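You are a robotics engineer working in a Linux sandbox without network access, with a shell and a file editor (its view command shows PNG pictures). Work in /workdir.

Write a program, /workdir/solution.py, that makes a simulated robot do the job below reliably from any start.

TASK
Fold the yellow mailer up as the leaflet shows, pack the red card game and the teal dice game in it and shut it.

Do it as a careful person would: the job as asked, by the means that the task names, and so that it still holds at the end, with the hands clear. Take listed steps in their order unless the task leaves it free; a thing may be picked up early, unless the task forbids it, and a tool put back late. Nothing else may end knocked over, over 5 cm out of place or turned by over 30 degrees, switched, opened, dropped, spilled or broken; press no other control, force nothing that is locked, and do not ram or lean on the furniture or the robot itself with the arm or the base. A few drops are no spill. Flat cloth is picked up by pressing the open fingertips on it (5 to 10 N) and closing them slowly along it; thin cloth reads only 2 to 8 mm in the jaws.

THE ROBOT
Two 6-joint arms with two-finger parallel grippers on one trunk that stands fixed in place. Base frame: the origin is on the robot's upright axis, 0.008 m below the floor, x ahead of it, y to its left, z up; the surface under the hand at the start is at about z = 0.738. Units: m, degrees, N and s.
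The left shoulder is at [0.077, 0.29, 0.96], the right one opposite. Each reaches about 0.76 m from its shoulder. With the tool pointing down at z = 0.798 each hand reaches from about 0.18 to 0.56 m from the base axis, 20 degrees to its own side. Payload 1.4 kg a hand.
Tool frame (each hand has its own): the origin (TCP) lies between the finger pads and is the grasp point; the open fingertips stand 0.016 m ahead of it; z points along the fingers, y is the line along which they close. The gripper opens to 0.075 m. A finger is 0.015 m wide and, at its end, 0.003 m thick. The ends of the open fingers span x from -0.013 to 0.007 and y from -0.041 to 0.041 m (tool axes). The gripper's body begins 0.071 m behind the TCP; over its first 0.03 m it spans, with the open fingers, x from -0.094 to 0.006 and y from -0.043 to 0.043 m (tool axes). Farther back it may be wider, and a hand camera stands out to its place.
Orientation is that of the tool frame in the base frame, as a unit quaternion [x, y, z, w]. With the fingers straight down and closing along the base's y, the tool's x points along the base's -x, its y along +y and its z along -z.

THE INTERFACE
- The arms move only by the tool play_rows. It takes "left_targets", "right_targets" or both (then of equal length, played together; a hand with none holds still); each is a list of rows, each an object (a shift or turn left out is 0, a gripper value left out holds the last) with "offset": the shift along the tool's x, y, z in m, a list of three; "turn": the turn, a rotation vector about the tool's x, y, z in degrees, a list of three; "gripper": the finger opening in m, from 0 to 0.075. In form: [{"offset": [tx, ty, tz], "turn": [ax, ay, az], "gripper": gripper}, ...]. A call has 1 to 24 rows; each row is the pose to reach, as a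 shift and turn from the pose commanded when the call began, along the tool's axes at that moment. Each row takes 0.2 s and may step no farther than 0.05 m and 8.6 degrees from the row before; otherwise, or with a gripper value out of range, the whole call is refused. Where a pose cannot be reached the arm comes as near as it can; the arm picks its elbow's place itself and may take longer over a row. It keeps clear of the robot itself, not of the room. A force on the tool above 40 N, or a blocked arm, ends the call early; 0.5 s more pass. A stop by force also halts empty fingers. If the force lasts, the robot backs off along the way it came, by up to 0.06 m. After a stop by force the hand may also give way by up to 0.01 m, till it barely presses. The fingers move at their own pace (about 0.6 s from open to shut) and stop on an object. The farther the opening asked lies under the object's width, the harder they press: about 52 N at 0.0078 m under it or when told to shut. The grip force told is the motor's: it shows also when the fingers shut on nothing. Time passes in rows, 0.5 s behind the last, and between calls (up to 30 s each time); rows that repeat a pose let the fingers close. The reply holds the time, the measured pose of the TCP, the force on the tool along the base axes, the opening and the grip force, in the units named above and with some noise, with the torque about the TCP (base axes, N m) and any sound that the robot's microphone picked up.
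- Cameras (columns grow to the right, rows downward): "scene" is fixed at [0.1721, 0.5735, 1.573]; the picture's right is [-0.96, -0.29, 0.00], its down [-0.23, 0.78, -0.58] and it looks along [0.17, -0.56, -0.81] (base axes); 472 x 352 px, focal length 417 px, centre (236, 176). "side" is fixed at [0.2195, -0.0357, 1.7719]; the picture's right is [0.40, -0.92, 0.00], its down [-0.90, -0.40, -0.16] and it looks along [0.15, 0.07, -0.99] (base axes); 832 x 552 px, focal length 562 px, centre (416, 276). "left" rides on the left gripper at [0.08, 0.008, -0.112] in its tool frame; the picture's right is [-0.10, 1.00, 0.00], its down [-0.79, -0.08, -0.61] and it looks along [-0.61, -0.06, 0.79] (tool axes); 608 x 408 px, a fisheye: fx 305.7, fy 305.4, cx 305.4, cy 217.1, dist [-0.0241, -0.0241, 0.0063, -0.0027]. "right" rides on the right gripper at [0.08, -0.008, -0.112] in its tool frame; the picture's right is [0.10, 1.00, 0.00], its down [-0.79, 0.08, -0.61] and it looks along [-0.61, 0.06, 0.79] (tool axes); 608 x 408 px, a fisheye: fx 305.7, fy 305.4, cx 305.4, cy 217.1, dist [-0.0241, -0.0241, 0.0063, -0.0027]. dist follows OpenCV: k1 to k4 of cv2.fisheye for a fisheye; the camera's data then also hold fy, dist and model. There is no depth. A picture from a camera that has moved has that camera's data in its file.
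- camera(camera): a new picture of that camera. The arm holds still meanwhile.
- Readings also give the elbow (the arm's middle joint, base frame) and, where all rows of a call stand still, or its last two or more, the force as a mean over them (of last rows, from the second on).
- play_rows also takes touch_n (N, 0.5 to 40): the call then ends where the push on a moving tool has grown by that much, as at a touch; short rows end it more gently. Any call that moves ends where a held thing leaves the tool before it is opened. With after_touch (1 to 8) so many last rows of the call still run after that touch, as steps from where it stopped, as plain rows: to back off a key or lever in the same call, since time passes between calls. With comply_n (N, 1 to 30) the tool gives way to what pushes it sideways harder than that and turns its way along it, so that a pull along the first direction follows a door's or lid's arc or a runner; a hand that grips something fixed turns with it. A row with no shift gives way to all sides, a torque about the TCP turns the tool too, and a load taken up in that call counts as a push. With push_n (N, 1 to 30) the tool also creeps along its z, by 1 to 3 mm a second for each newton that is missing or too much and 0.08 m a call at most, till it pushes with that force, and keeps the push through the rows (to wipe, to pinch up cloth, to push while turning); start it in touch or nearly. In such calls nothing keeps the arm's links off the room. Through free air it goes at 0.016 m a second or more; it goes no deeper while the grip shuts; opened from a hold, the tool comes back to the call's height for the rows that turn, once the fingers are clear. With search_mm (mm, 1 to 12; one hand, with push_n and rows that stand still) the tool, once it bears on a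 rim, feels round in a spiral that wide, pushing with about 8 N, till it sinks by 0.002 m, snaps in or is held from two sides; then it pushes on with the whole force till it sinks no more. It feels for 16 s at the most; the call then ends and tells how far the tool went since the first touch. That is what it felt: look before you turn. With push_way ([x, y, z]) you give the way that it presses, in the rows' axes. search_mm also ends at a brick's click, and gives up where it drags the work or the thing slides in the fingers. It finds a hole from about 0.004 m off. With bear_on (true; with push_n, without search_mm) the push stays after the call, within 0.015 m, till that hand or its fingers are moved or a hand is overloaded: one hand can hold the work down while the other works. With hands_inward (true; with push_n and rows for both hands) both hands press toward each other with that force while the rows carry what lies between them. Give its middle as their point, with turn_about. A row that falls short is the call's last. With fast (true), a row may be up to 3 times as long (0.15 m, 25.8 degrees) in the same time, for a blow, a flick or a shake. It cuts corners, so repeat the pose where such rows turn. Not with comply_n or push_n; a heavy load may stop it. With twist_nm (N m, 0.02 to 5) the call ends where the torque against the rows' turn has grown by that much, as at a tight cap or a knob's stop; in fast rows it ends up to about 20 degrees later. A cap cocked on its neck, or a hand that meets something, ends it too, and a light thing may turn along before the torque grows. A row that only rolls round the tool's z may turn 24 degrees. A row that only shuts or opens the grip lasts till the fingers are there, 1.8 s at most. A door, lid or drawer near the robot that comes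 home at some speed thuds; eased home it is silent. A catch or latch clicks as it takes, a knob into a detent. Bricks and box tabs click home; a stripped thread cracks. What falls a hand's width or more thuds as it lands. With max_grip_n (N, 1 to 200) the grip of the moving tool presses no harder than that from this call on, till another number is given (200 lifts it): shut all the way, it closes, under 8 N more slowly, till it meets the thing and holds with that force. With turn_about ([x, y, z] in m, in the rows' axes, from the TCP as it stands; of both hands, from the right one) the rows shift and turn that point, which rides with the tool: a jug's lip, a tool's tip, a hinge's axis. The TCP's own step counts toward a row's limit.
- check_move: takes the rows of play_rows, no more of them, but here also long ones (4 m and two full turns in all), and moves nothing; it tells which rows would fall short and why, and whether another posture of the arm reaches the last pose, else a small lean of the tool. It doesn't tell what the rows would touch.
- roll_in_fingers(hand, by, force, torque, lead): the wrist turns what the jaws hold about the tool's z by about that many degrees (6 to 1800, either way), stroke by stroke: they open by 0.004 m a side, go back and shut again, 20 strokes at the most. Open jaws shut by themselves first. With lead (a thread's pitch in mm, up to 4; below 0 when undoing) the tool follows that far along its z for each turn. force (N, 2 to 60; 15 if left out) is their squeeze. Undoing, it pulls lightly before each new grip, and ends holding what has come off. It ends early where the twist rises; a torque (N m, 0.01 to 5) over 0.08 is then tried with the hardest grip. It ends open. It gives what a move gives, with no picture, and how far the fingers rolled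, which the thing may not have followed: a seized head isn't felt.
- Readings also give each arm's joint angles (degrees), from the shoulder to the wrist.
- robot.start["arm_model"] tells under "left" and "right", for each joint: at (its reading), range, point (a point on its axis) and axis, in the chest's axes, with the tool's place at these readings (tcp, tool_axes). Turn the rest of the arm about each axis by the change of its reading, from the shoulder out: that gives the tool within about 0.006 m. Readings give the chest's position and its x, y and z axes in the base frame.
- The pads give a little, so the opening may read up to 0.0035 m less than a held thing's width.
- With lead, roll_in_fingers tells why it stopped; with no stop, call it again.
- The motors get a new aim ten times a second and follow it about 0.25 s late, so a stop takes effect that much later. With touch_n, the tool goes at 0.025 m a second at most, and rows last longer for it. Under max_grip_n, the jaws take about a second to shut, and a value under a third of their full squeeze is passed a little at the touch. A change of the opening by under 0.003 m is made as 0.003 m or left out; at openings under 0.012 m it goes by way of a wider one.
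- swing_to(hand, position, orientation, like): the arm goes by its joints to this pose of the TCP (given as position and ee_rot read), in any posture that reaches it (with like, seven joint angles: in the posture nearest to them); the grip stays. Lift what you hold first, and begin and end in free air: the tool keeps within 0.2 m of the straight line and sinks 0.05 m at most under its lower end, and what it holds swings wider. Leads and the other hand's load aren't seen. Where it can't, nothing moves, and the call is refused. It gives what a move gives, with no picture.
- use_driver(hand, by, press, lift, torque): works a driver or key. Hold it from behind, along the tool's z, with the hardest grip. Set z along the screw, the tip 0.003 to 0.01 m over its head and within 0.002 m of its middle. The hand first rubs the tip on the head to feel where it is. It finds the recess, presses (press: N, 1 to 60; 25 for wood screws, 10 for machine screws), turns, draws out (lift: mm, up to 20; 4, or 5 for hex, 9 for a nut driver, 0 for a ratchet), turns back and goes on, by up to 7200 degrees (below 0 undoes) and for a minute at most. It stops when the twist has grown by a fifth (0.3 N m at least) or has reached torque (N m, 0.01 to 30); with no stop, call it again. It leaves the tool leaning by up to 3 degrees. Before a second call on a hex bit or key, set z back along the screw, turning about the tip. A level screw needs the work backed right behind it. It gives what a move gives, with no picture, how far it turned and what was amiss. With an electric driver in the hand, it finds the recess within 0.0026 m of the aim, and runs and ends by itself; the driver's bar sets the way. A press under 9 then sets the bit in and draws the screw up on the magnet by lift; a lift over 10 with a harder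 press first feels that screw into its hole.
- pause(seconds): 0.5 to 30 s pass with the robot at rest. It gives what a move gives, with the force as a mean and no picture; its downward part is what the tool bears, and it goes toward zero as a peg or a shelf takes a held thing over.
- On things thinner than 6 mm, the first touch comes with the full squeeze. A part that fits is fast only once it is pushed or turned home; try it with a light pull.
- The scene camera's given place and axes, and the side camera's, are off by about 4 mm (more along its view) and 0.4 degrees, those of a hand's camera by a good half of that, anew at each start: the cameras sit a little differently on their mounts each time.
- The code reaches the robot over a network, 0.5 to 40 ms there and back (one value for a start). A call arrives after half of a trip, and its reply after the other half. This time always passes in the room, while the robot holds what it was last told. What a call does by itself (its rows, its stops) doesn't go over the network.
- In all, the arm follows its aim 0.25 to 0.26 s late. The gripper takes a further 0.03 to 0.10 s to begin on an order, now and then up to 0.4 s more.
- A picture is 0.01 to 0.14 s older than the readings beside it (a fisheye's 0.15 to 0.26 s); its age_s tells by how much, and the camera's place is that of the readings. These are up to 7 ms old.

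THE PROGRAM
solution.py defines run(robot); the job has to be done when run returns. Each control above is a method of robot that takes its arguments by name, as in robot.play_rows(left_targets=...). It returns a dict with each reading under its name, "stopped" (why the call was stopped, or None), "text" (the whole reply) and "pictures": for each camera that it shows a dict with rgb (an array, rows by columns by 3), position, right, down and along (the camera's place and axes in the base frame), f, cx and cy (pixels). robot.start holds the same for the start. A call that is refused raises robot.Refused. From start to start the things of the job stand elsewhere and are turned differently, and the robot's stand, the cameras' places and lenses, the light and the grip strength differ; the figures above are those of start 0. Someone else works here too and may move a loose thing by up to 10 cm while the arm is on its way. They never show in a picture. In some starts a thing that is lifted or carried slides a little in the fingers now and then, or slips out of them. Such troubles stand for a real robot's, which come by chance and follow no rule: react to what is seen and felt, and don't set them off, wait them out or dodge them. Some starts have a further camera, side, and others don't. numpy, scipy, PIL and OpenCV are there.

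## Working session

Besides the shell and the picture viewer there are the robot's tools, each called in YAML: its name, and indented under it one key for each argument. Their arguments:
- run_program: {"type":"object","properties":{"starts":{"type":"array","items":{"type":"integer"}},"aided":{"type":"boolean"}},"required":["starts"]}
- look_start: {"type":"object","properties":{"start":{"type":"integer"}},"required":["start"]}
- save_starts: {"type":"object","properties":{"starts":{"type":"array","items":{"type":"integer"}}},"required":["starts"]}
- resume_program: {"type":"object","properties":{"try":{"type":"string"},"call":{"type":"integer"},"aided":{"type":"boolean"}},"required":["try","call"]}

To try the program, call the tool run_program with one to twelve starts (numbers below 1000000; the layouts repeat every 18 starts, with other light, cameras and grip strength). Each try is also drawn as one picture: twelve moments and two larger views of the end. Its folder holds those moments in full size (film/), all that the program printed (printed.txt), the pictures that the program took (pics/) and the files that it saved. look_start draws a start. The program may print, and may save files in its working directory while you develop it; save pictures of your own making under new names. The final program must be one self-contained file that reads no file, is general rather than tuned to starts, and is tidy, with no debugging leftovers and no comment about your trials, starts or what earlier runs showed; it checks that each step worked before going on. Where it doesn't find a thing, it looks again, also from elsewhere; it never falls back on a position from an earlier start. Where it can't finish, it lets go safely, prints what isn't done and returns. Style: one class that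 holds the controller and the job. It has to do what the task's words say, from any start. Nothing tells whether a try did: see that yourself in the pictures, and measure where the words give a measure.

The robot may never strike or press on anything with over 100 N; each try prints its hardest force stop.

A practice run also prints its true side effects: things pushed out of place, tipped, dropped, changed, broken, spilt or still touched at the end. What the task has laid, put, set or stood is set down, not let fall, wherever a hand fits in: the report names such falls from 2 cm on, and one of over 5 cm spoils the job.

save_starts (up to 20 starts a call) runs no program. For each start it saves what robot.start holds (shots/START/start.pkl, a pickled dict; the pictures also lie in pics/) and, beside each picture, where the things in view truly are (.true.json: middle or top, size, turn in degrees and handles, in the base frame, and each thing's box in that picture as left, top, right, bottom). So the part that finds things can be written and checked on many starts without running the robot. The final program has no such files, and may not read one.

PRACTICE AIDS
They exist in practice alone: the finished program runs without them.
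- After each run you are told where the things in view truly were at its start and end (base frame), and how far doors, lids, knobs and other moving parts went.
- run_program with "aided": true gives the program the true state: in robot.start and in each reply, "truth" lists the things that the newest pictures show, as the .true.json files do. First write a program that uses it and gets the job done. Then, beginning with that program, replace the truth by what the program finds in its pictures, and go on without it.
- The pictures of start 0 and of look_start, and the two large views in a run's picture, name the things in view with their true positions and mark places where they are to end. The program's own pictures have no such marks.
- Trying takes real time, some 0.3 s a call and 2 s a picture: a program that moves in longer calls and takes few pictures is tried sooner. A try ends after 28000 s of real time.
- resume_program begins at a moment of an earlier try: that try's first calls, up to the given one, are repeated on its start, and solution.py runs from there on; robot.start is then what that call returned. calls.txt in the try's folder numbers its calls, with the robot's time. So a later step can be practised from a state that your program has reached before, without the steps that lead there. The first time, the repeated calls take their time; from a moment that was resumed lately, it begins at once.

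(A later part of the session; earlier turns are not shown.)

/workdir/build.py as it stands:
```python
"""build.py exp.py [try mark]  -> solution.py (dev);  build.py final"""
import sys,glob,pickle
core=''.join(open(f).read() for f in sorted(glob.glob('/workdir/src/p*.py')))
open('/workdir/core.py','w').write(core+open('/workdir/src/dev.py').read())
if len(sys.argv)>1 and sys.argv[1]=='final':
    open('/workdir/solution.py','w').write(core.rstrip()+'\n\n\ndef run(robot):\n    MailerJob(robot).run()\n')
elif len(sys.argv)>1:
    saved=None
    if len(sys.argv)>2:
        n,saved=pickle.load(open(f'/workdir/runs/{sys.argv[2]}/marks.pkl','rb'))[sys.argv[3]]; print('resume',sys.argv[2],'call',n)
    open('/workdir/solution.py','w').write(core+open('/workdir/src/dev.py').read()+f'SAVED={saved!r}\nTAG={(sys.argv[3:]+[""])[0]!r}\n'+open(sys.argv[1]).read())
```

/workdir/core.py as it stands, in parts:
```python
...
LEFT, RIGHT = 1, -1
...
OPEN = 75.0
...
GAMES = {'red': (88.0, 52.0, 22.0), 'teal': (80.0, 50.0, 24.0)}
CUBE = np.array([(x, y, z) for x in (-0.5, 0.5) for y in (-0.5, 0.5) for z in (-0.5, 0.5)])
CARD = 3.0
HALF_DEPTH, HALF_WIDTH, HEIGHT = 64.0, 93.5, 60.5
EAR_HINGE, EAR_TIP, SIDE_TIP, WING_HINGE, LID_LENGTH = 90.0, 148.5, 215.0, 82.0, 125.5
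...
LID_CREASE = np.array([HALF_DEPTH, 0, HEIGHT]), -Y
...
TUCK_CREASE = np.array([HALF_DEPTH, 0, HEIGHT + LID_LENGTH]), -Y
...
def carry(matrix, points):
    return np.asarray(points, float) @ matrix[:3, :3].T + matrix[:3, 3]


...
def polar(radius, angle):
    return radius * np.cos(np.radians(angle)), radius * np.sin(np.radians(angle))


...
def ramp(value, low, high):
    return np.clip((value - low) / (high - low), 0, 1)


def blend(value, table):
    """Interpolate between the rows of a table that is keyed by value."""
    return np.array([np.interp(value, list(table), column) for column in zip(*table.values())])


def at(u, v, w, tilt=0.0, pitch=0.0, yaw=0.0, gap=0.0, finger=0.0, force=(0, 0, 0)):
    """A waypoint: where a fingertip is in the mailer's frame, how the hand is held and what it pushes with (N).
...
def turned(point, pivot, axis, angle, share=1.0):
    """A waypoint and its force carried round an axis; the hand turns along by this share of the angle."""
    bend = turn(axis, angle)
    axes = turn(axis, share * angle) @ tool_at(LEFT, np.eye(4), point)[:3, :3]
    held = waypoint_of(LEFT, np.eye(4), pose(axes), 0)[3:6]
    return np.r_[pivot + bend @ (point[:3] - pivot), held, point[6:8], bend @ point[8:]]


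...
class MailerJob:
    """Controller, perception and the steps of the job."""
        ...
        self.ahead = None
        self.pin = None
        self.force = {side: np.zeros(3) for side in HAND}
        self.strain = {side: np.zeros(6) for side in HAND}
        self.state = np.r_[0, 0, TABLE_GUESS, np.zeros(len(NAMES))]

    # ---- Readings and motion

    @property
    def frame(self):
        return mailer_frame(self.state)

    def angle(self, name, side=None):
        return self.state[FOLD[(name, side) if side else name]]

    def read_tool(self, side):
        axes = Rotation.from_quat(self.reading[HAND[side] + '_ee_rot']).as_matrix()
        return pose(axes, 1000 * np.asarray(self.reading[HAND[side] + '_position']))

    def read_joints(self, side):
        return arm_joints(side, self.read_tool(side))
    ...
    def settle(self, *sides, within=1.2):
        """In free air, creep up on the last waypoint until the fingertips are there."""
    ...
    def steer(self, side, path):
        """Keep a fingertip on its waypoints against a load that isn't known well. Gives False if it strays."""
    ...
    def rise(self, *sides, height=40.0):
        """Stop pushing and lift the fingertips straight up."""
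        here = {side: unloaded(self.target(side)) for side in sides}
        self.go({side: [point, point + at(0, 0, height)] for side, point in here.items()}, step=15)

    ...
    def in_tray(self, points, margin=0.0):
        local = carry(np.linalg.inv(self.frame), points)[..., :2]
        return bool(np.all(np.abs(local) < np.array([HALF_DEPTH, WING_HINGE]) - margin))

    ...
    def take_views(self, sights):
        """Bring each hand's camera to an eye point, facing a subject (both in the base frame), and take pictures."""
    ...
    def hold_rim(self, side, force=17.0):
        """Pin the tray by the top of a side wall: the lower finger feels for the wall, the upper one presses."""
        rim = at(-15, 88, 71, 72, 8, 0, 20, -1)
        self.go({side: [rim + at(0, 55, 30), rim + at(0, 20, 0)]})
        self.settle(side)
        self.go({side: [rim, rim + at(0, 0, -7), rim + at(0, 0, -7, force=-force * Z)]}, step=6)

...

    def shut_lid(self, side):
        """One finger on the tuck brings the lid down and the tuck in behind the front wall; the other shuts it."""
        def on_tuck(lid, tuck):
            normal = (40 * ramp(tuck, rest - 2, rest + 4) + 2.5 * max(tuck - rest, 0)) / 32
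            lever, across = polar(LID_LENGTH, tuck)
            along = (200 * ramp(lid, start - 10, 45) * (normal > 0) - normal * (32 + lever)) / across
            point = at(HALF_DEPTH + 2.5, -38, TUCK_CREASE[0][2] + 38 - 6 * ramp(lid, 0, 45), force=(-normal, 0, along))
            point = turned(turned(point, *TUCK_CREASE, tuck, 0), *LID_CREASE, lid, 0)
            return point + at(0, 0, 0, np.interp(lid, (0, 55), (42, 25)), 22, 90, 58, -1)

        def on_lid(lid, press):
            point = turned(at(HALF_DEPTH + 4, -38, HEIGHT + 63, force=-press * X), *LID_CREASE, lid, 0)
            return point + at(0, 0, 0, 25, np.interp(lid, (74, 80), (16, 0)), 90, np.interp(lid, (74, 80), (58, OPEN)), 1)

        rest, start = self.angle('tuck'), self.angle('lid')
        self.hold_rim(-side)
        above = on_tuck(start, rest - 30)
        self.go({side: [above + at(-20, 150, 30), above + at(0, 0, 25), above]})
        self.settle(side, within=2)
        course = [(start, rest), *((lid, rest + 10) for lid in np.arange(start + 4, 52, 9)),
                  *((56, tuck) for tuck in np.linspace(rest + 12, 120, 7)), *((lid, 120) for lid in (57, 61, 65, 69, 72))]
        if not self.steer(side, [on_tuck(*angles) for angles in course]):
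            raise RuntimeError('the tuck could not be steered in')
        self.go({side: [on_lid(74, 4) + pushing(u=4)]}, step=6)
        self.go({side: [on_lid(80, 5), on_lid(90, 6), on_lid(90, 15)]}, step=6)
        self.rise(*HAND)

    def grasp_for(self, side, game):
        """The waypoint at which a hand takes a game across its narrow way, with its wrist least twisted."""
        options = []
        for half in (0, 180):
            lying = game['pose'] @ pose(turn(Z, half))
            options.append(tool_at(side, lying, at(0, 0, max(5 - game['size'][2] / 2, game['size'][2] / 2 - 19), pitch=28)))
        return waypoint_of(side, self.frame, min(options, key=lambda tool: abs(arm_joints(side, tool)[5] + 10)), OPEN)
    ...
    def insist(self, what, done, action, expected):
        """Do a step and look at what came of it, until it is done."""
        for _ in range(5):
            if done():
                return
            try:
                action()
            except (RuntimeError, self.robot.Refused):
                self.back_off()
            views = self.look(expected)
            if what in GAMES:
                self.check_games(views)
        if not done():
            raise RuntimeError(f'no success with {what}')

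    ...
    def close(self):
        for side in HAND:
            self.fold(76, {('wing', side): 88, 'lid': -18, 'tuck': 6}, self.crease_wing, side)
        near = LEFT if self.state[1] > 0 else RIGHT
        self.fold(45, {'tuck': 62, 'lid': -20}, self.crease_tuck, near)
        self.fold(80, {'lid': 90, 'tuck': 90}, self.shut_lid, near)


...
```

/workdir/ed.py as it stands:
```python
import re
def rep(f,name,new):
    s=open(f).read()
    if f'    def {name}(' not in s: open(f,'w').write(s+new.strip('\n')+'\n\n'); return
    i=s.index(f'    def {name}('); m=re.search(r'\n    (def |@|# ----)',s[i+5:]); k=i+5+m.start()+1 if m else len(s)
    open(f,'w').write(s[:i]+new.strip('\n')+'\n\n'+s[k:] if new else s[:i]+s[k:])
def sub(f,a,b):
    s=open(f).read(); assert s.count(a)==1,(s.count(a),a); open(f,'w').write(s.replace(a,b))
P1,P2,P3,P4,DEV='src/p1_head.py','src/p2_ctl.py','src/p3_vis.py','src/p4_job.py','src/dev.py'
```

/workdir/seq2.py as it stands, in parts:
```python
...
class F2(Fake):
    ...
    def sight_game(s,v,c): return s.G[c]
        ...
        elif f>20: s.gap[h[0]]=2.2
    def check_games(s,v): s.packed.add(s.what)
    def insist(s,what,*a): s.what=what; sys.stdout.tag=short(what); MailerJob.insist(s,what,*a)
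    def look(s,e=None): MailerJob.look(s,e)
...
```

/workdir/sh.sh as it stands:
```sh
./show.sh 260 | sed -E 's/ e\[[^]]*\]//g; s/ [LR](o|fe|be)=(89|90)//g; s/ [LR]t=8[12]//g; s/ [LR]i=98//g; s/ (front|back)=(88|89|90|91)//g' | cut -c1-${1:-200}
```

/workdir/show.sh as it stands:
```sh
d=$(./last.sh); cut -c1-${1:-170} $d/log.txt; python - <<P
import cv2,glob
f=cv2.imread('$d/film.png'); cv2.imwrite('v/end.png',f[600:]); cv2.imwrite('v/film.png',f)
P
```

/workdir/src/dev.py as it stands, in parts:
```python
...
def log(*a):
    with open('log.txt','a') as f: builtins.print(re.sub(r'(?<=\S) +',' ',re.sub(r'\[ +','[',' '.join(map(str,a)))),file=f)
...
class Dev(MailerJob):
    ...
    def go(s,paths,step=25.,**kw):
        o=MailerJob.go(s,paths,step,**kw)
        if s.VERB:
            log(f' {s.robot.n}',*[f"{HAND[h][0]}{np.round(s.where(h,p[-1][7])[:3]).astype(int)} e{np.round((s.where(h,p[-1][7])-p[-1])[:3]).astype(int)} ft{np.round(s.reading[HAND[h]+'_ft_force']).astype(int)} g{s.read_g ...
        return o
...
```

resume_program:
  try: "068_start0"
  call: 422
  aided: true

```text
start 0: the program ran to its end; ended at 714 s after 49 calls; force stops 0; side effects: none; picture: runs/069_start0/film.png
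truly, at the start (base frame, m): yellow mailer middle [0.271, -0.002, 0.74], turned -89.0 degrees; red card game middle [0.365, 0.346, 0.749], turned 164.0 degrees; yellow mailer inside top [0.275, -0.002, 0.741], turned -89.0 degrees; teal dice game middle [0.354, -0.275, 0.75], turned -86.0 degrees; yellow mailer right outer wall middle [0.273, -0.125, 0.74], turned to 0.0 degrees (shut 90.0, open 0.0); yellow mailer left outer wall middle [0.268, 0.121, 0.74], turned to 0.0 degrees (shut 90.0, open 0.0); yellow mailer left wall top middle [0.268, 0.153, 0.74], turned to 0.0 degrees (shut 90.0, open 0.0); yellow mailer left back ear middle [0.361, 0.118, 0.74], turned to 0.0 degrees (shut 90.0, open 0.0); yellow mailer left inner wall middle [0.267, 0.186, 0.74], turned to 0.0 degrees (shut 90.0, open 0.0); yellow mailer right wall top middle [0.274, -0.158, 0.74], turned to 0.0 degrees (shut 90.0, open 0.0); yellow mailer right front ear middle [0.181, -0.123, 0.74], turned to -0.0 degrees (shut 90.0, open 0.0); yellow mailer right inner wall middle [0.274, -0.191, 0.74], turned to 0.0 degrees (shut 90.0, open 0.0); yellow mailer right back ear middle [0.365, -0.119, 0.74], turned to 0.0 degrees (shut 90.0, open 0.0); yellow mailer front wall middle [0.177, -0.004, 0.74], turned to 0.0 degrees (shut 90.0, open 0.0); yellow mailer left front ear middle [0.176, 0.114, 0.74], turned to -0.0 degrees (shut 90.0, open 0.0); yellow mailer back wall middle [0.364, -0.001, 0.74], turned to -0.0 degrees (shut 90.0, open 0.0)
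truly, at the end (base frame, m): yellow mailer middle [0.377, 0.015, 0.74], turned -89.0 degrees; red card game middle [0.385, 0.046, 0.752], turned 180.0 degrees; yellow mailer inside top [0.381, 0.015, 0.741], turned -89.0 degrees; teal dice game middle [0.386, -0.018, 0.753], turned -178.0 degrees; yellow mailer right lid wing middle [0.473, -0.086, 0.857], turned to 0.0 degrees (shut 90.0, open 0.0); yellow mailer right wall top middle [0.379, -0.075, 0.8], turned to 79.9 degrees (shut 90.0, open 0.0); yellow mailer left wall top middle [0.375, 0.105, 0.799], turned to 81.4 degrees (shut 90.0, open 0.0); yellow mailer left lid wing middle [0.465, 0.121, 0.858], turned to 9.3 degrees (shut 90.0, open 0.0); yellow mailer left front ear middle [0.34, 0.104, 0.769], turned to 89.6 degrees (shut 90.0, open 0.0); yellow mailer right outer wall middle [0.38, -0.078, 0.77], turned to 89.6 degrees (shut 90.0, open 0.0); yellow mailer right inner wall middle [0.379, -0.071, 0.771], turned to 99.3 degrees (shut 90.0, open 0.0); yellow mailer left outer wall middle [0.375, 0.109, 0.77], turned to 89.6 degrees (shut 90.0, open 0.0); yellow mailer left inner wall middle [0.375, 0.102, 0.771], turned to 97.8 degrees (shut 90.0, open 0.0); yellow mailer tuck flap middle [0.508, 0.018, 0.934], turned to 0.1 degrees (shut 90.0, open 0.0); yellow mailer right front ear middle [0.344, -0.076, 0.769], turned to 89.6 degrees (shut 90.0, open 0.0); yellow mailer right back ear middle [0.415, -0.074, 0.769], turned to 89.6 degrees (shut 90.0, open 0.0)
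truly, parts that move: yellow mailer right outer wall turns from 90 (shut) to 0 (open) degrees: 0 at the start, 0 to 91.7 on the way, 89.6 at the end; yellow mailer left outer wall turns from 90 (shut) to 0 (open) degrees: 0 at the start, 0 to 90.5 on the way, 89.6 at the end; yellow mailer left wall top turns from 90 (shut) to 0 (open) degrees: 0 at the start, -1.4 to 98.3 on the way, 81.4 at the end; yellow mailer left back ear turns from 90 (shut) to 0 (open) degrees: 0 at the start, -26.3 to 170.2 on the way, 89.6 at the end; yellow mailer left inner wall turns from 90 (shut) to 0 (open) degrees: 0 at the start, 0 to 107.4 on the way, 97.8 at the end; yellow mailer right wall top turns from 90 (shut) to 0 (open) degrees: 0 at the start, -1.1 to 90.3 on the way, 79.9 at the end; yellow mailer right front ear turns from 90 (shut) to 0 (open) degrees: -0 at the start, -0 to 107.6 on the way, 89.6 at the end; yellow mailer right inner wall turns from 90 (shut) to 0 (open) degrees: 0 at the start, 0 to 110.6 on the way, 99.3 at the end
```

```bash
cd /workdir && R=$(ls runs | tail -1); cat runs/$R/log.txt | sed -E 's/ ft\[[^]]*\]//g' | cut -c1-170
```

```text
clicks 2
 423 l[-43 321 163] e[0 -1 1] g75 r[-50 349 160] e[3 1 -1] g75 Lw=9 M[378 16 740] 1 red[365 346 749] 164 teal[354 -275 750] -86
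 427 r[-28 286 150] e[2 -1 0] g75 
 428 l[-11 337 91] e[-1 -1 -1] g75 
 431 l[-13 340 40] e[0 0 0] g75 
 432 l[-14 340 5] e[-1 0 0] g75 
 grip [51.8] red[366 350 749] 165
 434 l[-15 340 80] e[-3 0 -3] g52 red[362 349 825] 165 tilt1
 436 l[-17 190 81] e[-2 0 -2] g52 front=89 back=89 lid=-25 red[363 203 825] 174 tilt1
 437 l[-1 33 81] e[-1 0 -2] g52 red[382 48 824] 179 tilt1
 438 l[-3 34 46] e[-3 1 -2] g52 red[380 49 788] 180 tilt2
 440 l[2 32 13] e[-2 -1 -1] g52 red[384 47 755] 180 tilt1
 441 l[3 31 11] e[-1 -2 3] g52 red[385 46 753] 180 tilt1
 jaws 62.8 [62.6] red[385 46 752] 180
 443 l[6 33 92] e[2 0 -1] g63 
447 at[385 15 1]d[0 1 0]
{'red'} [-15 -285 12]m3.9 [8 36 14]m1.4
471 at[386 14 1]d[1 0 0]
{'red'} [9 39 14]m4.8 [-30 -292 12]m0.6
EXC SystemError('halt teal') ['experiment:1490', 'pack_games:1371', 'insist:1457', 'insist:1320', 'act:1451']
END t 714.2 calls 471 Lw=9 M[377 15 740] 1 red[385 46 752] 180 teal[386 -18 753] -178
```

```bash
cd /workdir && python - <<'E'
from ed import *
rep(P4,'check_games','''
    def check_games(self):
        """Look into the tray, and note which games lie flat in it, clear of the wings' and the tuck's way."""
        view, = self.take_views({self.near: carry(self.frame, [(-35, 25 * self.near, 270), (10, 0, 20)])})
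        for colour in GAMES:
            game = self.sight_game(view, colour)
            self.packed.discard(colour)
            if game:
                self.games[colour] = game
                if game['size'][2] < HEIGHT - CARD and self.in_tray(carry(game['pose'], CUBE * game['size']) - self.frame[:3, 0] * 6, 4):
                    self.packed.add(colour)
''')
sub(P4,"""            views = self.look(expected)
            if what in GAMES:
                self.check_games(views)""","""            self.look(expected)
            if what in GAMES:
                self.check_games()""")
sub(P2,"""    def angle(self""","""    @property
    def near(self):
        return LEFT if self.state[1] > 0 else RIGHT

    def angle(self""")
sub(DEV,"def check_games(s,v):\n        MailerJob.check_games(s,v)","def check_games(s):\n        MailerJob.check_games(s)")
sub('seq2.py',"def check_games(s,v): s.packed.add(s.what)","def check_games(s): p=s.packed|{s.what}; MailerJob.check_games(s); s.packed=p")
E
cat > e16.py <<'E'
def experiment(j):
    Dev.LIMIT=1; Dev.VSTEP=('lid',)
    j.check_games(); j.look(); j.close()
E
python build.py e16.py 069_start0 "teal'"
```

```text
resume 069_start0 call 471
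```

resume_program:
  try: "069_start0"
  call: 471
  aided: true

```text
start 0: the program ran to its end; ended at 910 s after 108 calls; force stops 0; side effects: none; picture: runs/070_start0/film.png
truly, at the start (base frame, m): yellow mailer middle [0.271, -0.002, 0.74], turned -89.0 degrees; red card game middle [0.365, 0.346, 0.749], turned 164.0 degrees; yellow mailer inside top [0.275, -0.002, 0.741], turned -89.0 degrees; teal dice game middle [0.354, -0.275, 0.75], turned -86.0 degrees; yellow mailer right outer wall middle [0.273, -0.125, 0.74], turned to 0.0 degrees (shut 90.0, open 0.0); yellow mailer left outer wall middle [0.268, 0.121, 0.74], turned to 0.0 degrees (shut 90.0, open 0.0); yellow mailer left wall top middle [0.268, 0.153, 0.74], turned to 0.0 degrees (shut 90.0, open 0.0); yellow mailer left back ear middle [0.361, 0.118, 0.74], turned to 0.0 degrees (shut 90.0, open 0.0); yellow mailer left inner wall middle [0.267, 0.186, 0.74], turned to 0.0 degrees (shut 90.0, open 0.0); yellow mailer right wall top middle [0.274, -0.158, 0.74], turned to 0.0 degrees (shut 90.0, open 0.0); yellow mailer right front ear middle [0.181, -0.123, 0.74], turned to -0.0 degrees (shut 90.0, open 0.0); yellow mailer right inner wall middle [0.274, -0.191, 0.74], turned to 0.0 degrees (shut 90.0, open 0.0); yellow mailer right back ear middle [0.365, -0.119, 0.74], turned to 0.0 degrees (shut 90.0, open 0.0); yellow mailer front wall middle [0.177, -0.004, 0.74], turned to 0.0 degrees (shut 90.0, open 0.0); yellow mailer left front ear middle [0.176, 0.114, 0.74], turned to -0.0 degrees (shut 90.0, open 0.0); yellow mailer back wall middle [0.364, -0.001, 0.74], turned to -0.0 degrees (shut 90.0, open 0.0)
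truly, at the end (base frame, m): yellow mailer middle [0.361, 0.056, 0.74], turned -93.0 degrees; red card game middle [0.372, 0.083, 0.752], turned 175.0 degrees; yellow mailer inside top [0.365, 0.056, 0.741], turned -93.0 degrees; teal dice game middle [0.367, 0.02, 0.753], turned 177.0 degrees; yellow mailer left lid wing middle [0.372, 0.138, 0.836], turned to 89.5 degrees (shut 90.0, open 0.0); yellow mailer tuck flap middle [0.323, 0.058, 0.887], turned to 75.2 degrees (shut 90.0, open 0.0); yellow mailer lid middle [0.385, 0.055, 0.848], turned to 36.8 degrees (shut 90.0, open 0.0); yellow mailer left wall top middle [0.366, 0.146, 0.799], turned to 81.5 degrees (shut 90.0, open 0.0); yellow mailer right lid wing middle [0.362, -0.027, 0.836], turned to 88.8 degrees (shut 90.0, open 0.0); yellow mailer left inner wall middle [0.366, 0.142, 0.771], turned to 97.7 degrees (shut 90.0, open 0.0); yellow mailer left outer wall middle [0.366, 0.149, 0.77], turned to 89.6 degrees (shut 90.0, open 0.0); yellow mailer right wall top middle [0.355, -0.034, 0.799], turned to 82.3 degrees (shut 90.0, open 0.0); yellow mailer right outer wall middle [0.355, -0.037, 0.77], turned to 89.6 degrees (shut 90.0, open 0.0); yellow mailer right inner wall middle [0.356, -0.03, 0.771], turned to 96.9 degrees (shut 90.0, open 0.0); yellow mailer back wall middle [0.424, 0.052, 0.77], turned to 91.3 degrees (shut 90.0, open 0.0); yellow mailer front wall middle [0.297, 0.06, 0.769], turned to 89.5 degrees (shut 90.0, open 0.0)
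truly, parts that move: yellow mailer right outer wall turns from 90 (shut) to 0 (open) degrees: 0 at the start, 0 to 90.3 on the way, 89.6 at the end; yellow mailer left outer wall turns from 90 (shut) to 0 (open) degrees: 0 at the start, 0 to 89.6 on the way, 89.6 at the end; yellow mailer left wall top turns from 90 (shut) to 0 (open) degrees: 0 at the start, 0 to 81.5 on the way, 81.5 at the end; yellow mailer left back ear turns from 90 (shut) to 0 (open) degrees: 0 at the start, 0 to 89.6 on the way, 89.6 at the end; yellow mailer left inner wall turns from 90 (shut) to 0 (open) degrees: 0 at the start, 0 to 97.8 on the way, 97.7 at the end; yellow mailer right wall top turns from 90 (shut) to 0 (open) degrees: 0 at the start, 0 to 82.3 on the way, 82.3 at the end; yellow mailer right front ear turns from 90 (shut) to 0 (open) degrees: -0 at the start, -0 to 89.6 on the way, 89.6 at the end; yellow mailer right inner wall turns from 90 (shut) to 0 (open) degrees: 0 at the start, 0 to 99.3 on the way, 96.9 at the end
```

```bash
cd /workdir && R=$(ls runs | tail -1); cat runs/$R/log.txt | sed -E 's/ ft\[[^]]*\]//g' | cut -c1-170; ./sh.sh
```

```text
{'teal', 'red'} [6 29 14]m2.3 [7 -35 15]m1.0
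478 at[387 15 1]d[1 0 0]
503 Lw=89 
528 Rw=86 
544 tuck=62 
 545 r[-16 108 70] e[-1 0 -1] g20 front=90 back=89 lid=-21 tuck=61 Lw=90 Rw=89 M[371 16 740] 1 red[379 47 752] 179 teal[379 -16 753] -178
 546 r[-14 88 64] e[1 0 0] g22 M[371 17 740] 1
 547 l[102 -37 217] e[0 1 1] g58 
 548 l[87 -37 206] e[3 1 -2] g58 back=90 lid=-17 tuck=65
 549 l[70 -37 202] e[1 1 -2] g58 lid=-12 tuck=81
 550 l[48 -37 201] e[1 1 -3] g58 back=91 lid=-3 tuck=82
 551 l[24 -40 198] e[0 -2 -1] g58 lid=3
 552 l[3 -40 189] e[-2 -2 -2] g58 lid=12 tuck=83
 553 l[-12 -40 180] e[1 -2 0] g58 lid=19
 554 l[-27 -40 169] e[3 -2 2] g58 lid=27
 555 l[-44 -40 152] e[1 -2 1] g58 lid=35 tuck=82
 556 l[-57 -38 132] e[-1 0 -1] g58 lid=44 tuck=83
 557 l[-66 -37 110] e[0 1 -2] g58 lid=53 tuck=85
 558 l[-63 -36 107] e[0 2 -2] g58 lid=54 tuck=89
 559 l[-58 -36 105] e[2 2 -1] g58 lid=53 tuck=97
 560 l[-54 -36 104] e[3 2 0] g58 tuck=104
 561 l[-50 -36 101] e[3 2 -1] g58 tuck=110
 562 l[-46 -36 100] e[3 2 0] g58 lid=54 tuck=116
 563 l[-40 -37 98] e[5 1 -1] g58 lid=51 tuck=122
 564 l[-41 -38 95] e[4 0 -2] g58 lid=49
 565 l[-40 -39 92] e[7 -1 3] g58 
 566 l[-40 -40 87] e[10 -2 6] g58 lid=52 tuck=124
 567 l[-38 -41 82] e[13 -3 9] g58 back=90 lid=54 tuck=127
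 568 l[-35 -40 78] e[16 -2 10] g58 lid=57 tuck=130
 569 l[24 -33 95] e[19 5 13] g58 lid=58 tuck=135
 570 l[27 -36 85] e[26 2 20] g75 back=91 lid=67 tuck=121
 571 l[-28 -38 104] e[8 0 0] g75 r[-18 91 95] e[-3 0 1] g20 lid=52 tuck=100 M[365 17 740] 0 red[373 47 752] 178 teal[372 -16 753] -179
579 lid=37 tuck=76 ag0.84x4 at[369 57 -4]d[-10 40 -4]
EXC SystemError('halt lid90') ['experiment:1495', 'close:1383', 'fold:1337', 'insist:1462', 'insist:1325', 'act:1456']
END t 910.1 calls 579 front=90 back=91 lid=37 tuck=75 Lw=90 Rw=89 M[361 56 740] -3 red[372 83 752] 175 teal[367 20 753] 177
{'teal', 'red'} [6 29 14]m2.3 [7 -35 15]m1.0
478 at[387 15 1]d[1 0 0]
503 Lw=89 
528 Rw=86 
544 tuck=62 
 545 r[-16 108 70] ft[-1 -2 4] g20 lid=-21 tuck=61 Lw=90 Rw=89 M[371 16 740] 1 red[379 47 752] 179 teal[379 -16 753] -178
 546 r[-14 88 64] ft[3 -1 19] g22 M[371 17 740] 1
 547 l[102 -37 217] ft[-4 4 1] g58 
 548 l[87 -37 206] ft[5 -2 2] g58 lid=-17 tuck=65
 549 l[70 -37 202] ft[6 -2 4] g58 lid=-12 tuck=81
 550 l[48 -37 201] ft[7 -3 4] g58 lid=-3 tuck=82
 551 l[24 -40 198] ft[5 -3 2] g58 lid=3
 552 l[3 -40 189] ft[0 0 0] g58 lid=12 tuck=83
 553 l[-12 -40 180] ft[6 -4 2] g58 lid=19
 554 l[-27 -40 169] ft[4 -2 2] g58 lid=27
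 555 l[-44 -40 152] ft[0 1 4] g58 lid=35 tuck=82
 556 l[-57 -38 132] ft[0 0 4] g58 lid=44 tuck=83
 557 l[-66 -37 110] ft[1 -1 4] g58 lid=53 tuck=85
 558 l[-63 -36 107] ft[-3 -1 2] g58 lid=54 tuck=89
 559 l[-58 -36 105] ft[-5 3 3] g58 lid=53 tuck=97
 560 l[-54 -36 104] ft[-6 4 2] g58 tuck=104
 561 l[-50 -36 101] ft[-7 4 1] g58 tuck=110
 562 l[-46 -36 100] ft[-6 5 2] g58 lid=54 tuck=116
 563 l[-40 -37 98] ft[-7 5 2] g58 lid=51 tuck=122
 564 l[-41 -38 95] ft[-4 2 3] g58 lid=49
 565 l[-40 -39 92] ft[-1 1 4] g58 
 566 l[-40 -40 87] ft[-4 5 4] g58 lid=52 tuck=124
 567 l[-38 -41 82] ft[-1 1 6] g58 lid=54 tuck=127
 568 l[-35 -40 78] ft[-2 2 6] g58 lid=57 tuck=130
 569 l[24 -33 95] ft[-4 2 7] g58 lid=58 tuck=135
 570 l[27 -36 85] ft[-1 1 24] g75 lid=67 tuck=121
 571 l[-28 -38 104] ft[0 2 -3] g75 r[-18 91 95] ft[2 0 -4] g20 lid=52 tuck=100 M[365 17 740] 0 red[373 47 752] 178 teal[372 -16 753] -179
579 lid=37 tuck=76 ag0.84x4 at[369 57 -4]d[-10 40 -4]
EXC SystemError('halt lid90') ['experiment:1495', 'close:1383', 'fold:1337', 'insist:1462', 'insist:1325', 'act:1456']
END t 910.1 calls 579 lid=37 tuck=75 Lw=90 Rw=89 M[361 56 740] -3 red[372 83 752] 175 teal[367 20 753] 177
```

```bash
cd /workdir; python - <<'E'
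from ed import *
rep(P4,'shut_lid','''
    def shut_lid(self, side):
        """Draw the lid down by its tuck, pinch that in with the fingers astride its crease, and press the lid home."""
        def on_lid(lid, press):
            return turned(at(HALF_DEPTH + 2, -38, HEIGHT + 83, 25, 0, 90, 0, 1, -press * X), *LID_CREASE, lid, 0)

        def on_tuck(lid, tuck):
            normal = (40 * ramp(tuck, rest - 2, rest + 4) + 2.5 * max(tuck - rest, 0)) / 32
            lever, across = polar(LID_LENGTH, tuck)
            along = (230 * ramp(lid, start - 10, start + 55) * (normal > 0) - normal * (32 + lever)) / across
            point = at(HALF_DEPTH + 2, -38, HEIGHT + LID_LENGTH + 36 - 6 * ramp(lid, 0, 45), force=(-normal, 0, along))
            point = turned(turned(point, *TUCK_CREASE, tuck, 0), *LID_CREASE, lid, 0)
            return point + at(0, 0, 0, *blend(lid, {0: (42, 22), 25: (34, 22), 55: (25, 5)}), 90, 58, -1)

        def astride(lid, tuck):
            point = on_lid(lid, 3)
            span, _, climb = (point - on_tuck(lid, tuck))[:3] / [1, 1, np.cos(np.radians(point[3]))]
            return point + at(0, 0, 0, pitch=np.degrees(np.arctan2(climb, span)), gap=np.hypot(span, climb))

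        rest, start = self.angle('tuck'), self.angle('lid')
        self.hold_rim(-side)
        above = on_tuck(start, rest - 30)
        self.go({side: [above + at(-20, 150, 30), above + at(0, 0, 25), above]})
        self.settle(side, within=2)
        course = [on_tuck(start, rest)] + [on_tuck(lid, rest + 17) for lid in np.arange(55, start + 2, -8)[::-1]]
        course += [astride(*angles) for angles in ((56, 92), (56, 102), (57, 112), (58, 122), (62, 122), (66, 122), (70, 120))]
        if not self.steer(side, course):
            raise RuntimeError('the tuck could not be steered in')
        for lid, press, pitch, gap in ((72, 3.5, 10, 52), (80, 4.5, 0, OPEN), (90, 5, 0, OPEN), (90, 13, 0, OPEN)):
            self.go({side: [on_lid(lid, press) + at(0, 0, 0, pitch=pitch, gap=gap)]}, step=6)
        self.rise(side, height=110)
        self.rise(-side)
''')
E
cat > e16.py <<'E'
def experiment(j):
    Dev.LIMIT=1; Dev.VSTEP=('lid',)
    j.close()
E
python build.py e16.py 070_start0 lid90
```

```text
resume 070_start0 call 544
```

resume_program:
  try: "070_start0"
  call: 544
  aided: true

```text
start 0: the program ran to its end; ended at 909 s after 35 calls; force stops 0; side effects: none; picture: runs/071_start0/film.png
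truly, at the start (base frame, m): yellow mailer middle [0.271, -0.002, 0.74], turned -89.0 degrees; red card game middle [0.365, 0.346, 0.749], turned 164.0 degrees; yellow mailer inside top [0.275, -0.002, 0.741], turned -89.0 degrees; teal dice game middle [0.354, -0.275, 0.75], turned -86.0 degrees; yellow mailer right outer wall middle [0.273, -0.125, 0.74], turned to 0.0 degrees (shut 90.0, open 0.0); yellow mailer left outer wall middle [0.268, 0.121, 0.74], turned to 0.0 degrees (shut 90.0, open 0.0); yellow mailer left wall top middle [0.268, 0.153, 0.74], turned to 0.0 degrees (shut 90.0, open 0.0); yellow mailer left back ear middle [0.361, 0.118, 0.74], turned to 0.0 degrees (shut 90.0, open 0.0); yellow mailer left inner wall middle [0.267, 0.186, 0.74], turned to 0.0 degrees (shut 90.0, open 0.0); yellow mailer right wall top middle [0.274, -0.158, 0.74], turned to 0.0 degrees (shut 90.0, open 0.0); yellow mailer right front ear middle [0.181, -0.123, 0.74], turned to -0.0 degrees (shut 90.0, open 0.0); yellow mailer right inner wall middle [0.274, -0.191, 0.74], turned to 0.0 degrees (shut 90.0, open 0.0); yellow mailer right back ear middle [0.365, -0.119, 0.74], turned to 0.0 degrees (shut 90.0, open 0.0); yellow mailer front wall middle [0.177, -0.004, 0.74], turned to 0.0 degrees (shut 90.0, open 0.0); yellow mailer left front ear middle [0.176, 0.114, 0.74], turned to -0.0 degrees (shut 90.0, open 0.0); yellow mailer back wall middle [0.364, -0.001, 0.74], turned to -0.0 degrees (shut 90.0, open 0.0)
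truly, at the end (base frame, m): yellow mailer middle [0.372, 0.02, 0.74], turned -90.0 degrees; red card game middle [0.38, 0.05, 0.752], turned 179.0 degrees; yellow mailer inside top [0.376, 0.02, 0.741], turned -90.0 degrees; teal dice game middle [0.379, -0.013, 0.753], turned -179.0 degrees; yellow mailer left lid wing middle [0.376, 0.102, 0.833], turned to 89.7 degrees (shut 90.0, open 0.0); yellow mailer tuck flap middle [0.327, 0.02, 0.887], turned to 61.2 degrees (shut 90.0, open 0.0); yellow mailer right lid wing middle [0.376, -0.062, 0.833], turned to 89.0 degrees (shut 90.0, open 0.0); yellow mailer left wall top middle [0.371, 0.11, 0.799], turned to 81.5 degrees (shut 90.0, open 0.0); yellow mailer lid middle [0.394, 0.02, 0.846], turned to 40.1 degrees (shut 90.0, open 0.0); yellow mailer right wall top middle [0.372, -0.07, 0.799], turned to 82.4 degrees (shut 90.0, open 0.0); yellow mailer left outer wall middle [0.371, 0.113, 0.77], turned to 89.6 degrees (shut 90.0, open 0.0); yellow mailer left inner wall middle [0.371, 0.106, 0.771], turned to 97.7 degrees (shut 90.0, open 0.0); yellow mailer right outer wall middle [0.372, -0.074, 0.77], turned to 89.6 degrees (shut 90.0, open 0.0); yellow mailer right inner wall middle [0.372, -0.066, 0.771], turned to 96.8 degrees (shut 90.0, open 0.0); yellow mailer front wall middle [0.307, 0.02, 0.769], turned to 89.5 degrees (shut 90.0, open 0.0); yellow mailer back wall middle [0.435, 0.02, 0.77], turned to 90.9 degrees (shut 90.0, open 0.0)
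truly, parts that move: yellow mailer right outer wall turns from 90 (shut) to 0 (open) degrees: 0 at the start, 0 to 90.1 on the way, 89.6 at the end; yellow mailer left outer wall turns from 90 (shut) to 0 (open) degrees: 0 at the start, 0 to 89.6 on the way, 89.6 at the end; yellow mailer left wall top turns from 90 (shut) to 0 (open) degrees: 0 at the start, 0 to 81.5 on the way, 81.5 at the end; yellow mailer left back ear turns from 90 (shut) to 0 (open) degrees: 0 at the start, 0 to 89.6 on the way, 89.6 at the end; yellow mailer left inner wall turns from 90 (shut) to 0 (open) degrees: 0 at the start, 0 to 97.8 on the way, 97.7 at the end; yellow mailer right wall top turns from 90 (shut) to 0 (open) degrees: 0 at the start, 0 to 82.4 on the way, 82.4 at the end; yellow mailer right front ear turns from 90 (shut) to 0 (open) degrees: -0 at the start, -0 to -0 on the way, -0 at the end; yellow mailer right inner wall turns from 90 (shut) to 0 (open) degrees: 0 at the start, 0 to 99.3 on the way, 96.8 at the end
```

```bash
cd /workdir && R=$(ls runs | tail -1); cat runs/$R/log.txt | sed -E 's/ ft\[[^]]*\]//g; s/ (red|teal)\[[^]]*\] -?[0-9]*//g' | cut -c1-170 | tail -n +7
```

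```text
 553 l[30 -40 192] e[-2 -2 -3] g58 back=91 lid=2 tuck=93
 554 l[13 -40 187] e[-1 -2 -2] g58 lid=10 tuck=92
 555 l[-4 -40 179] e[-1 -2 -2] g58 lid=18 tuck=90
 556 l[-15 -40 172] e[2 -2 0] g58 lid=24 tuck=89
 557 l[-28 -39 161] e[3 -1 2] g58 lid=31 tuck=88
 558 l[-42 -39 146] e[1 -1 1] g58 lid=39
 559 l[-53 -39 130] e[0 -1 0] g58 lid=47
 560 l[-60 -36 116] e[2 2 3] g58 lid=51 tuck=90
 561 l[-15 -34 102] e[-11 4 -7] g54 lid=66 tuck=67
 562 l[-20 -34 98] e[-16 4 -11] g50 lid=70
 563 l[-21 -31 98] e[-16 7 -9] g45 lid=71 tuck=77
  FAIL lid90 563 the tuck could not be steered in ['shut_lid']
579 lid=41 tuck=63 ag0.90x4 
EXC SystemError('halt lid90') ['experiment:1500', 'close:1388', 'fold:1342', 'insist:1467', 'insist:1330', 'act:1461']
END t 909.3 calls 579 front=90 back=91 lid=40 tuck=61 Lw=90 Rw=89 M[372 20 740] 0
```

```bash
cd /workdir && python - <<'E'
from ed import *
rep(P4,'shut_lid','''
    def shut_lid(self, side):
        """Draw the lid down by its tuck, pinch that in with the fingers astride its crease, and press the lid home."""
        def on_lid(lid, press):
            return turned(at(HALF_DEPTH + 2, -38, HEIGHT + 83, 25, 0, 90, 0, 1, -press * X), *LID_CREASE, lid, 0)

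        def on_tuck(lid, tuck, astride=False):
            normal = (40 * ramp(tuck, rest - 2, rest + 4) + 2.5 * max(tuck - rest, 0)) / 32
            lever, across = polar(LID_LENGTH, tuck)
            torque = 190 * ramp(lid, start - 10, start + 45) * (normal > 0) - normal * (32 + lever)
            point = at(HALF_DEPTH + 2, -38, HEIGHT + LID_LENGTH + 36 - 4 * ramp(lid, 0, 45),
                       force=(-normal, 0, 0 if astride else torque / across))
            point = turned(turned(point, *TUCK_CREASE, tuck, 0), *LID_CREASE, lid, 0)
            if not astride:
                return point + at(0, 0, 0, *blend(lid, {0: (42, 22), 25: (34, 22), 55: (25, 5)}), 90, 58, -1)
            other = on_lid(lid, max(torque, 0) / 83)
            span, _, climb = (other - point)[:3] / [1, 1, np.cos(np.radians(25))]
            return point + at(0, 0, 0, 25, np.degrees(np.arctan2(climb, span)), 90, np.hypot(span, climb), -1, other[8:])

        rest, start = self.angle('tuck'), self.angle('lid')
        self.hold_rim(-side)
        above = on_tuck(start, rest - 30)
        self.go({side: [above + at(-20, 150, 30), above + at(0, 0, 25), above]})
        self.settle(side, within=2)
        course = [on_tuck(start, rest)] + [on_tuck(lid, rest + 20) for lid in np.arange(54, start + 2, -8)[::-1]]
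        course += [on_tuck(*angles, True) for angles in ((55, 92), (55, 102), (56, 112), (58, 120), (62, 122), (66, 122), (70, 120))]
        if not self.steer(side, course):
            raise RuntimeError('the tuck could not be steered in')
        for lid, press, pitch, gap in ((72, 3.5, 10, 52), (80, 4.5, 0, OPEN), (90, 5, 0, OPEN), (90, 13, 0, OPEN)):
            self.go({side: [on_lid(lid, press) + at(0, 0, 0, pitch=pitch, gap=gap)]}, step=6)
        self.rise(side, height=110)
        self.rise(-side)
''')
E
python build.py e16.py 070_start0 lid90; cat > vl.sh <<'E'
R=$(ls runs | tail -1); cat runs/$R/log.txt | sed -E 's/ ft\[[^]]*\]//g; s/ (red|teal)\[[^]]*\] -?[0-9]*//g' | cut -c1-170 | tail -n +${1:-1}
E
chmod +x vl.sh
```

```text
resume 070_start0 call 544
```

resume_program:
  try: "070_start0"
  call: 544
  aided: true

```text
start 0: the program ran to its end; ended at 910 s after 31 calls; force stops 0; side effects: none; picture: runs/072_start0/film.png
truly, at the start (base frame, m): yellow mailer middle [0.271, -0.002, 0.74], turned -89.0 degrees; red card game middle [0.365, 0.346, 0.749], turned 164.0 degrees; yellow mailer inside top [0.275, -0.002, 0.741], turned -89.0 degrees; teal dice game middle [0.354, -0.275, 0.75], turned -86.0 degrees; yellow mailer right outer wall middle [0.273, -0.125, 0.74], turned to 0.0 degrees (shut 90.0, open 0.0); yellow mailer left outer wall middle [0.268, 0.121, 0.74], turned to 0.0 degrees (shut 90.0, open 0.0); yellow mailer left wall top middle [0.268, 0.153, 0.74], turned to 0.0 degrees (shut 90.0, open 0.0); yellow mailer left back ear middle [0.361, 0.118, 0.74], turned to 0.0 degrees (shut 90.0, open 0.0); yellow mailer left inner wall middle [0.267, 0.186, 0.74], turned to 0.0 degrees (shut 90.0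, open 0.0); yellow mailer right wall top middle [0.274, -0.158, 0.74], turned to 0.0 degrees (shut 90.0, open 0.0); yellow mailer right front ear middle [0.181, -0.123, 0.74], turned to -0.0 degrees (shut 90.0, open 0.0); yellow mailer right inner wall middle [0.274, -0.191, 0.74], turned to 0.0 degrees (shut 90.0, open 0.0); yellow mailer right back ear middle [0.365, -0.119, 0.74], turned to 0.0 degrees (shut 90.0, open 0.0); yellow mailer front wall middle [0.177, -0.004, 0.74], turned to 0.0 degrees (shut 90.0, open 0.0); yellow mailer left front ear middle [0.176, 0.114, 0.74], turned to -0.0 degrees (shut 90.0, open 0.0); yellow mailer back wall middle [0.364, -0.001, 0.74], turned to -0.0 degrees (shut 90.0, open 0.0)
truly, at the end (base frame, m): yellow mailer middle [0.371, 0.018, 0.74], turned -90.0 degrees; red card game middle [0.38, 0.048, 0.752], turned 179.0 degrees; yellow mailer inside top [0.375, 0.018, 0.741], turned -90.0 degrees; teal dice game middle [0.379, -0.015, 0.753], turned -179.0 degrees; yellow mailer left wall top middle [0.371, 0.108, 0.799], turned to 81.5 degrees (shut 90.0, open 0.0); yellow mailer right wall top middle [0.372, -0.072, 0.799], turned to 82.4 degrees (shut 90.0, open 0.0); yellow mailer left lid wing middle [0.371, 0.1, 0.775], turned to 89.7 degrees (shut 90.0, open 0.0); yellow mailer left inner wall middle [0.371, 0.104, 0.771], turned to 97.7 degrees (shut 90.0, open 0.0); yellow mailer left outer wall middle [0.371, 0.111, 0.77], turned to 89.6 degrees (shut 90.0, open 0.0); yellow mailer right lid wing middle [0.372, -0.065, 0.775], turned to 89.0 degrees (shut 90.0, open 0.0); yellow mailer right outer wall middle [0.372, -0.076, 0.77], turned to 89.6 degrees (shut 90.0, open 0.0); yellow mailer right inner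 wall middle [0.372, -0.069, 0.771], turned to 96.9 degrees (shut 90.0, open 0.0); yellow mailer lid middle [0.372, 0.018, 0.797], turned to 91.5 degrees (shut 90.0, open 0.0); yellow mailer front wall middle [0.307, 0.017, 0.769], turned to 89.3 degrees (shut 90.0, open 0.0); yellow mailer tuck flap middle [0.31, 0.017, 0.768], turned to 88.0 degrees (shut 90.0, open 0.0); yellow mailer back wall middle [0.435, 0.018, 0.77], turned to 90.6 degrees (shut 90.0, open 0.0)
truly, parts that move: yellow mailer right outer wall turns from 90 (shut) to 0 (open) degrees: 0 at the start, 0 to 90.1 on the way, 89.6 at the end; yellow mailer left outer wall turns from 90 (shut) to 0 (open) degrees: 0 at the start, 0 to 89.6 on the way, 89.6 at the end; yellow mailer left wall top turns from 90 (shut) to 0 (open) degrees: 0 at the start, 0 to 81.5 on the way, 81.5 at the end; yellow mailer left back ear turns from 90 (shut) to 0 (open) degrees: 0 at the start, 0 to 89.6 on the way, 89.6 at the end; yellow mailer left inner wall turns from 90 (shut) to 0 (open) degrees: 0 at the start, 0 to 97.7 on the way, 97.7 at the end; yellow mailer right wall top turns from 90 (shut) to 0 (open) degrees: 0 at the start, 0 to 82.4 on the way, 82.4 at the end; yellow mailer right front ear turns from 90 (shut) to 0 (open) degrees: -0 at the start, -0 to -0 on the way, -0 at the end; yellow mailer right inner wall turns from 90 (shut) to 0 (open) degrees: 0 at the start, 0 to 99.2 on the way, 96.9 at the end
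```

```bash
cd /workdir && ./vl.sh 11; ./sh.sh >/dev/null
```

```text
 555 l[-26 -39 162] e[5 -1 4] g58 lid=32 tuck=87
 556 l[-41 -40 146] e[2 -2 1] g58 lid=41
 557 l[-53 -38 130] e[0 0 0] g58 lid=48
 558 l[-60 -36 115] e[2 2 2] g58 lid=51 tuck=90
 559 l[-58 -36 109] e[0 2 3] g54 lid=56 tuck=92
 560 l[-58 -37 100] e[-5 1 -4] g51 lid=62 tuck=96
 561 l[-55 -37 93] e[-7 1 -7] g47 lid=66 tuck=105
 562 l[-51 -37 89] e[-6 1 -6] g42 back=90 lid=68 tuck=117
 563 l[-52 -37 82] e[-6 1 -5] g42 back=89 lid=73 tuck=116
 564 l[-53 -36 76] e[-4 2 -4] g42 back=88 lid=76
 565 l[-51 -36 72] e[0 2 1] g42 back=87 lid=79 tuck=120
 566 l[-13 -34 84] e[1 4 -4] g52 back=91 lid=78 tuck=99
 567 l[-16 -33 72] e[2 5 -5] g75 front=89 lid=87 tuck=92
 568 l[-15 -34 67] e[4 4 4] g74 lid=91 tuck=88
 569 l[-14 -34 67] e[5 4 5] g74 
 570 l[-53 -36 170] e[3 2 -2] g75 lid=92
 571 r[-18 91 95] e[-3 0 0] g20 M[371 18 740] 0
575 lid=87 
END t 909.5 calls 575 front=89 back=91 lid=92 tuck=88 Lw=90 Rw=89 M[371 18 740] 0
```

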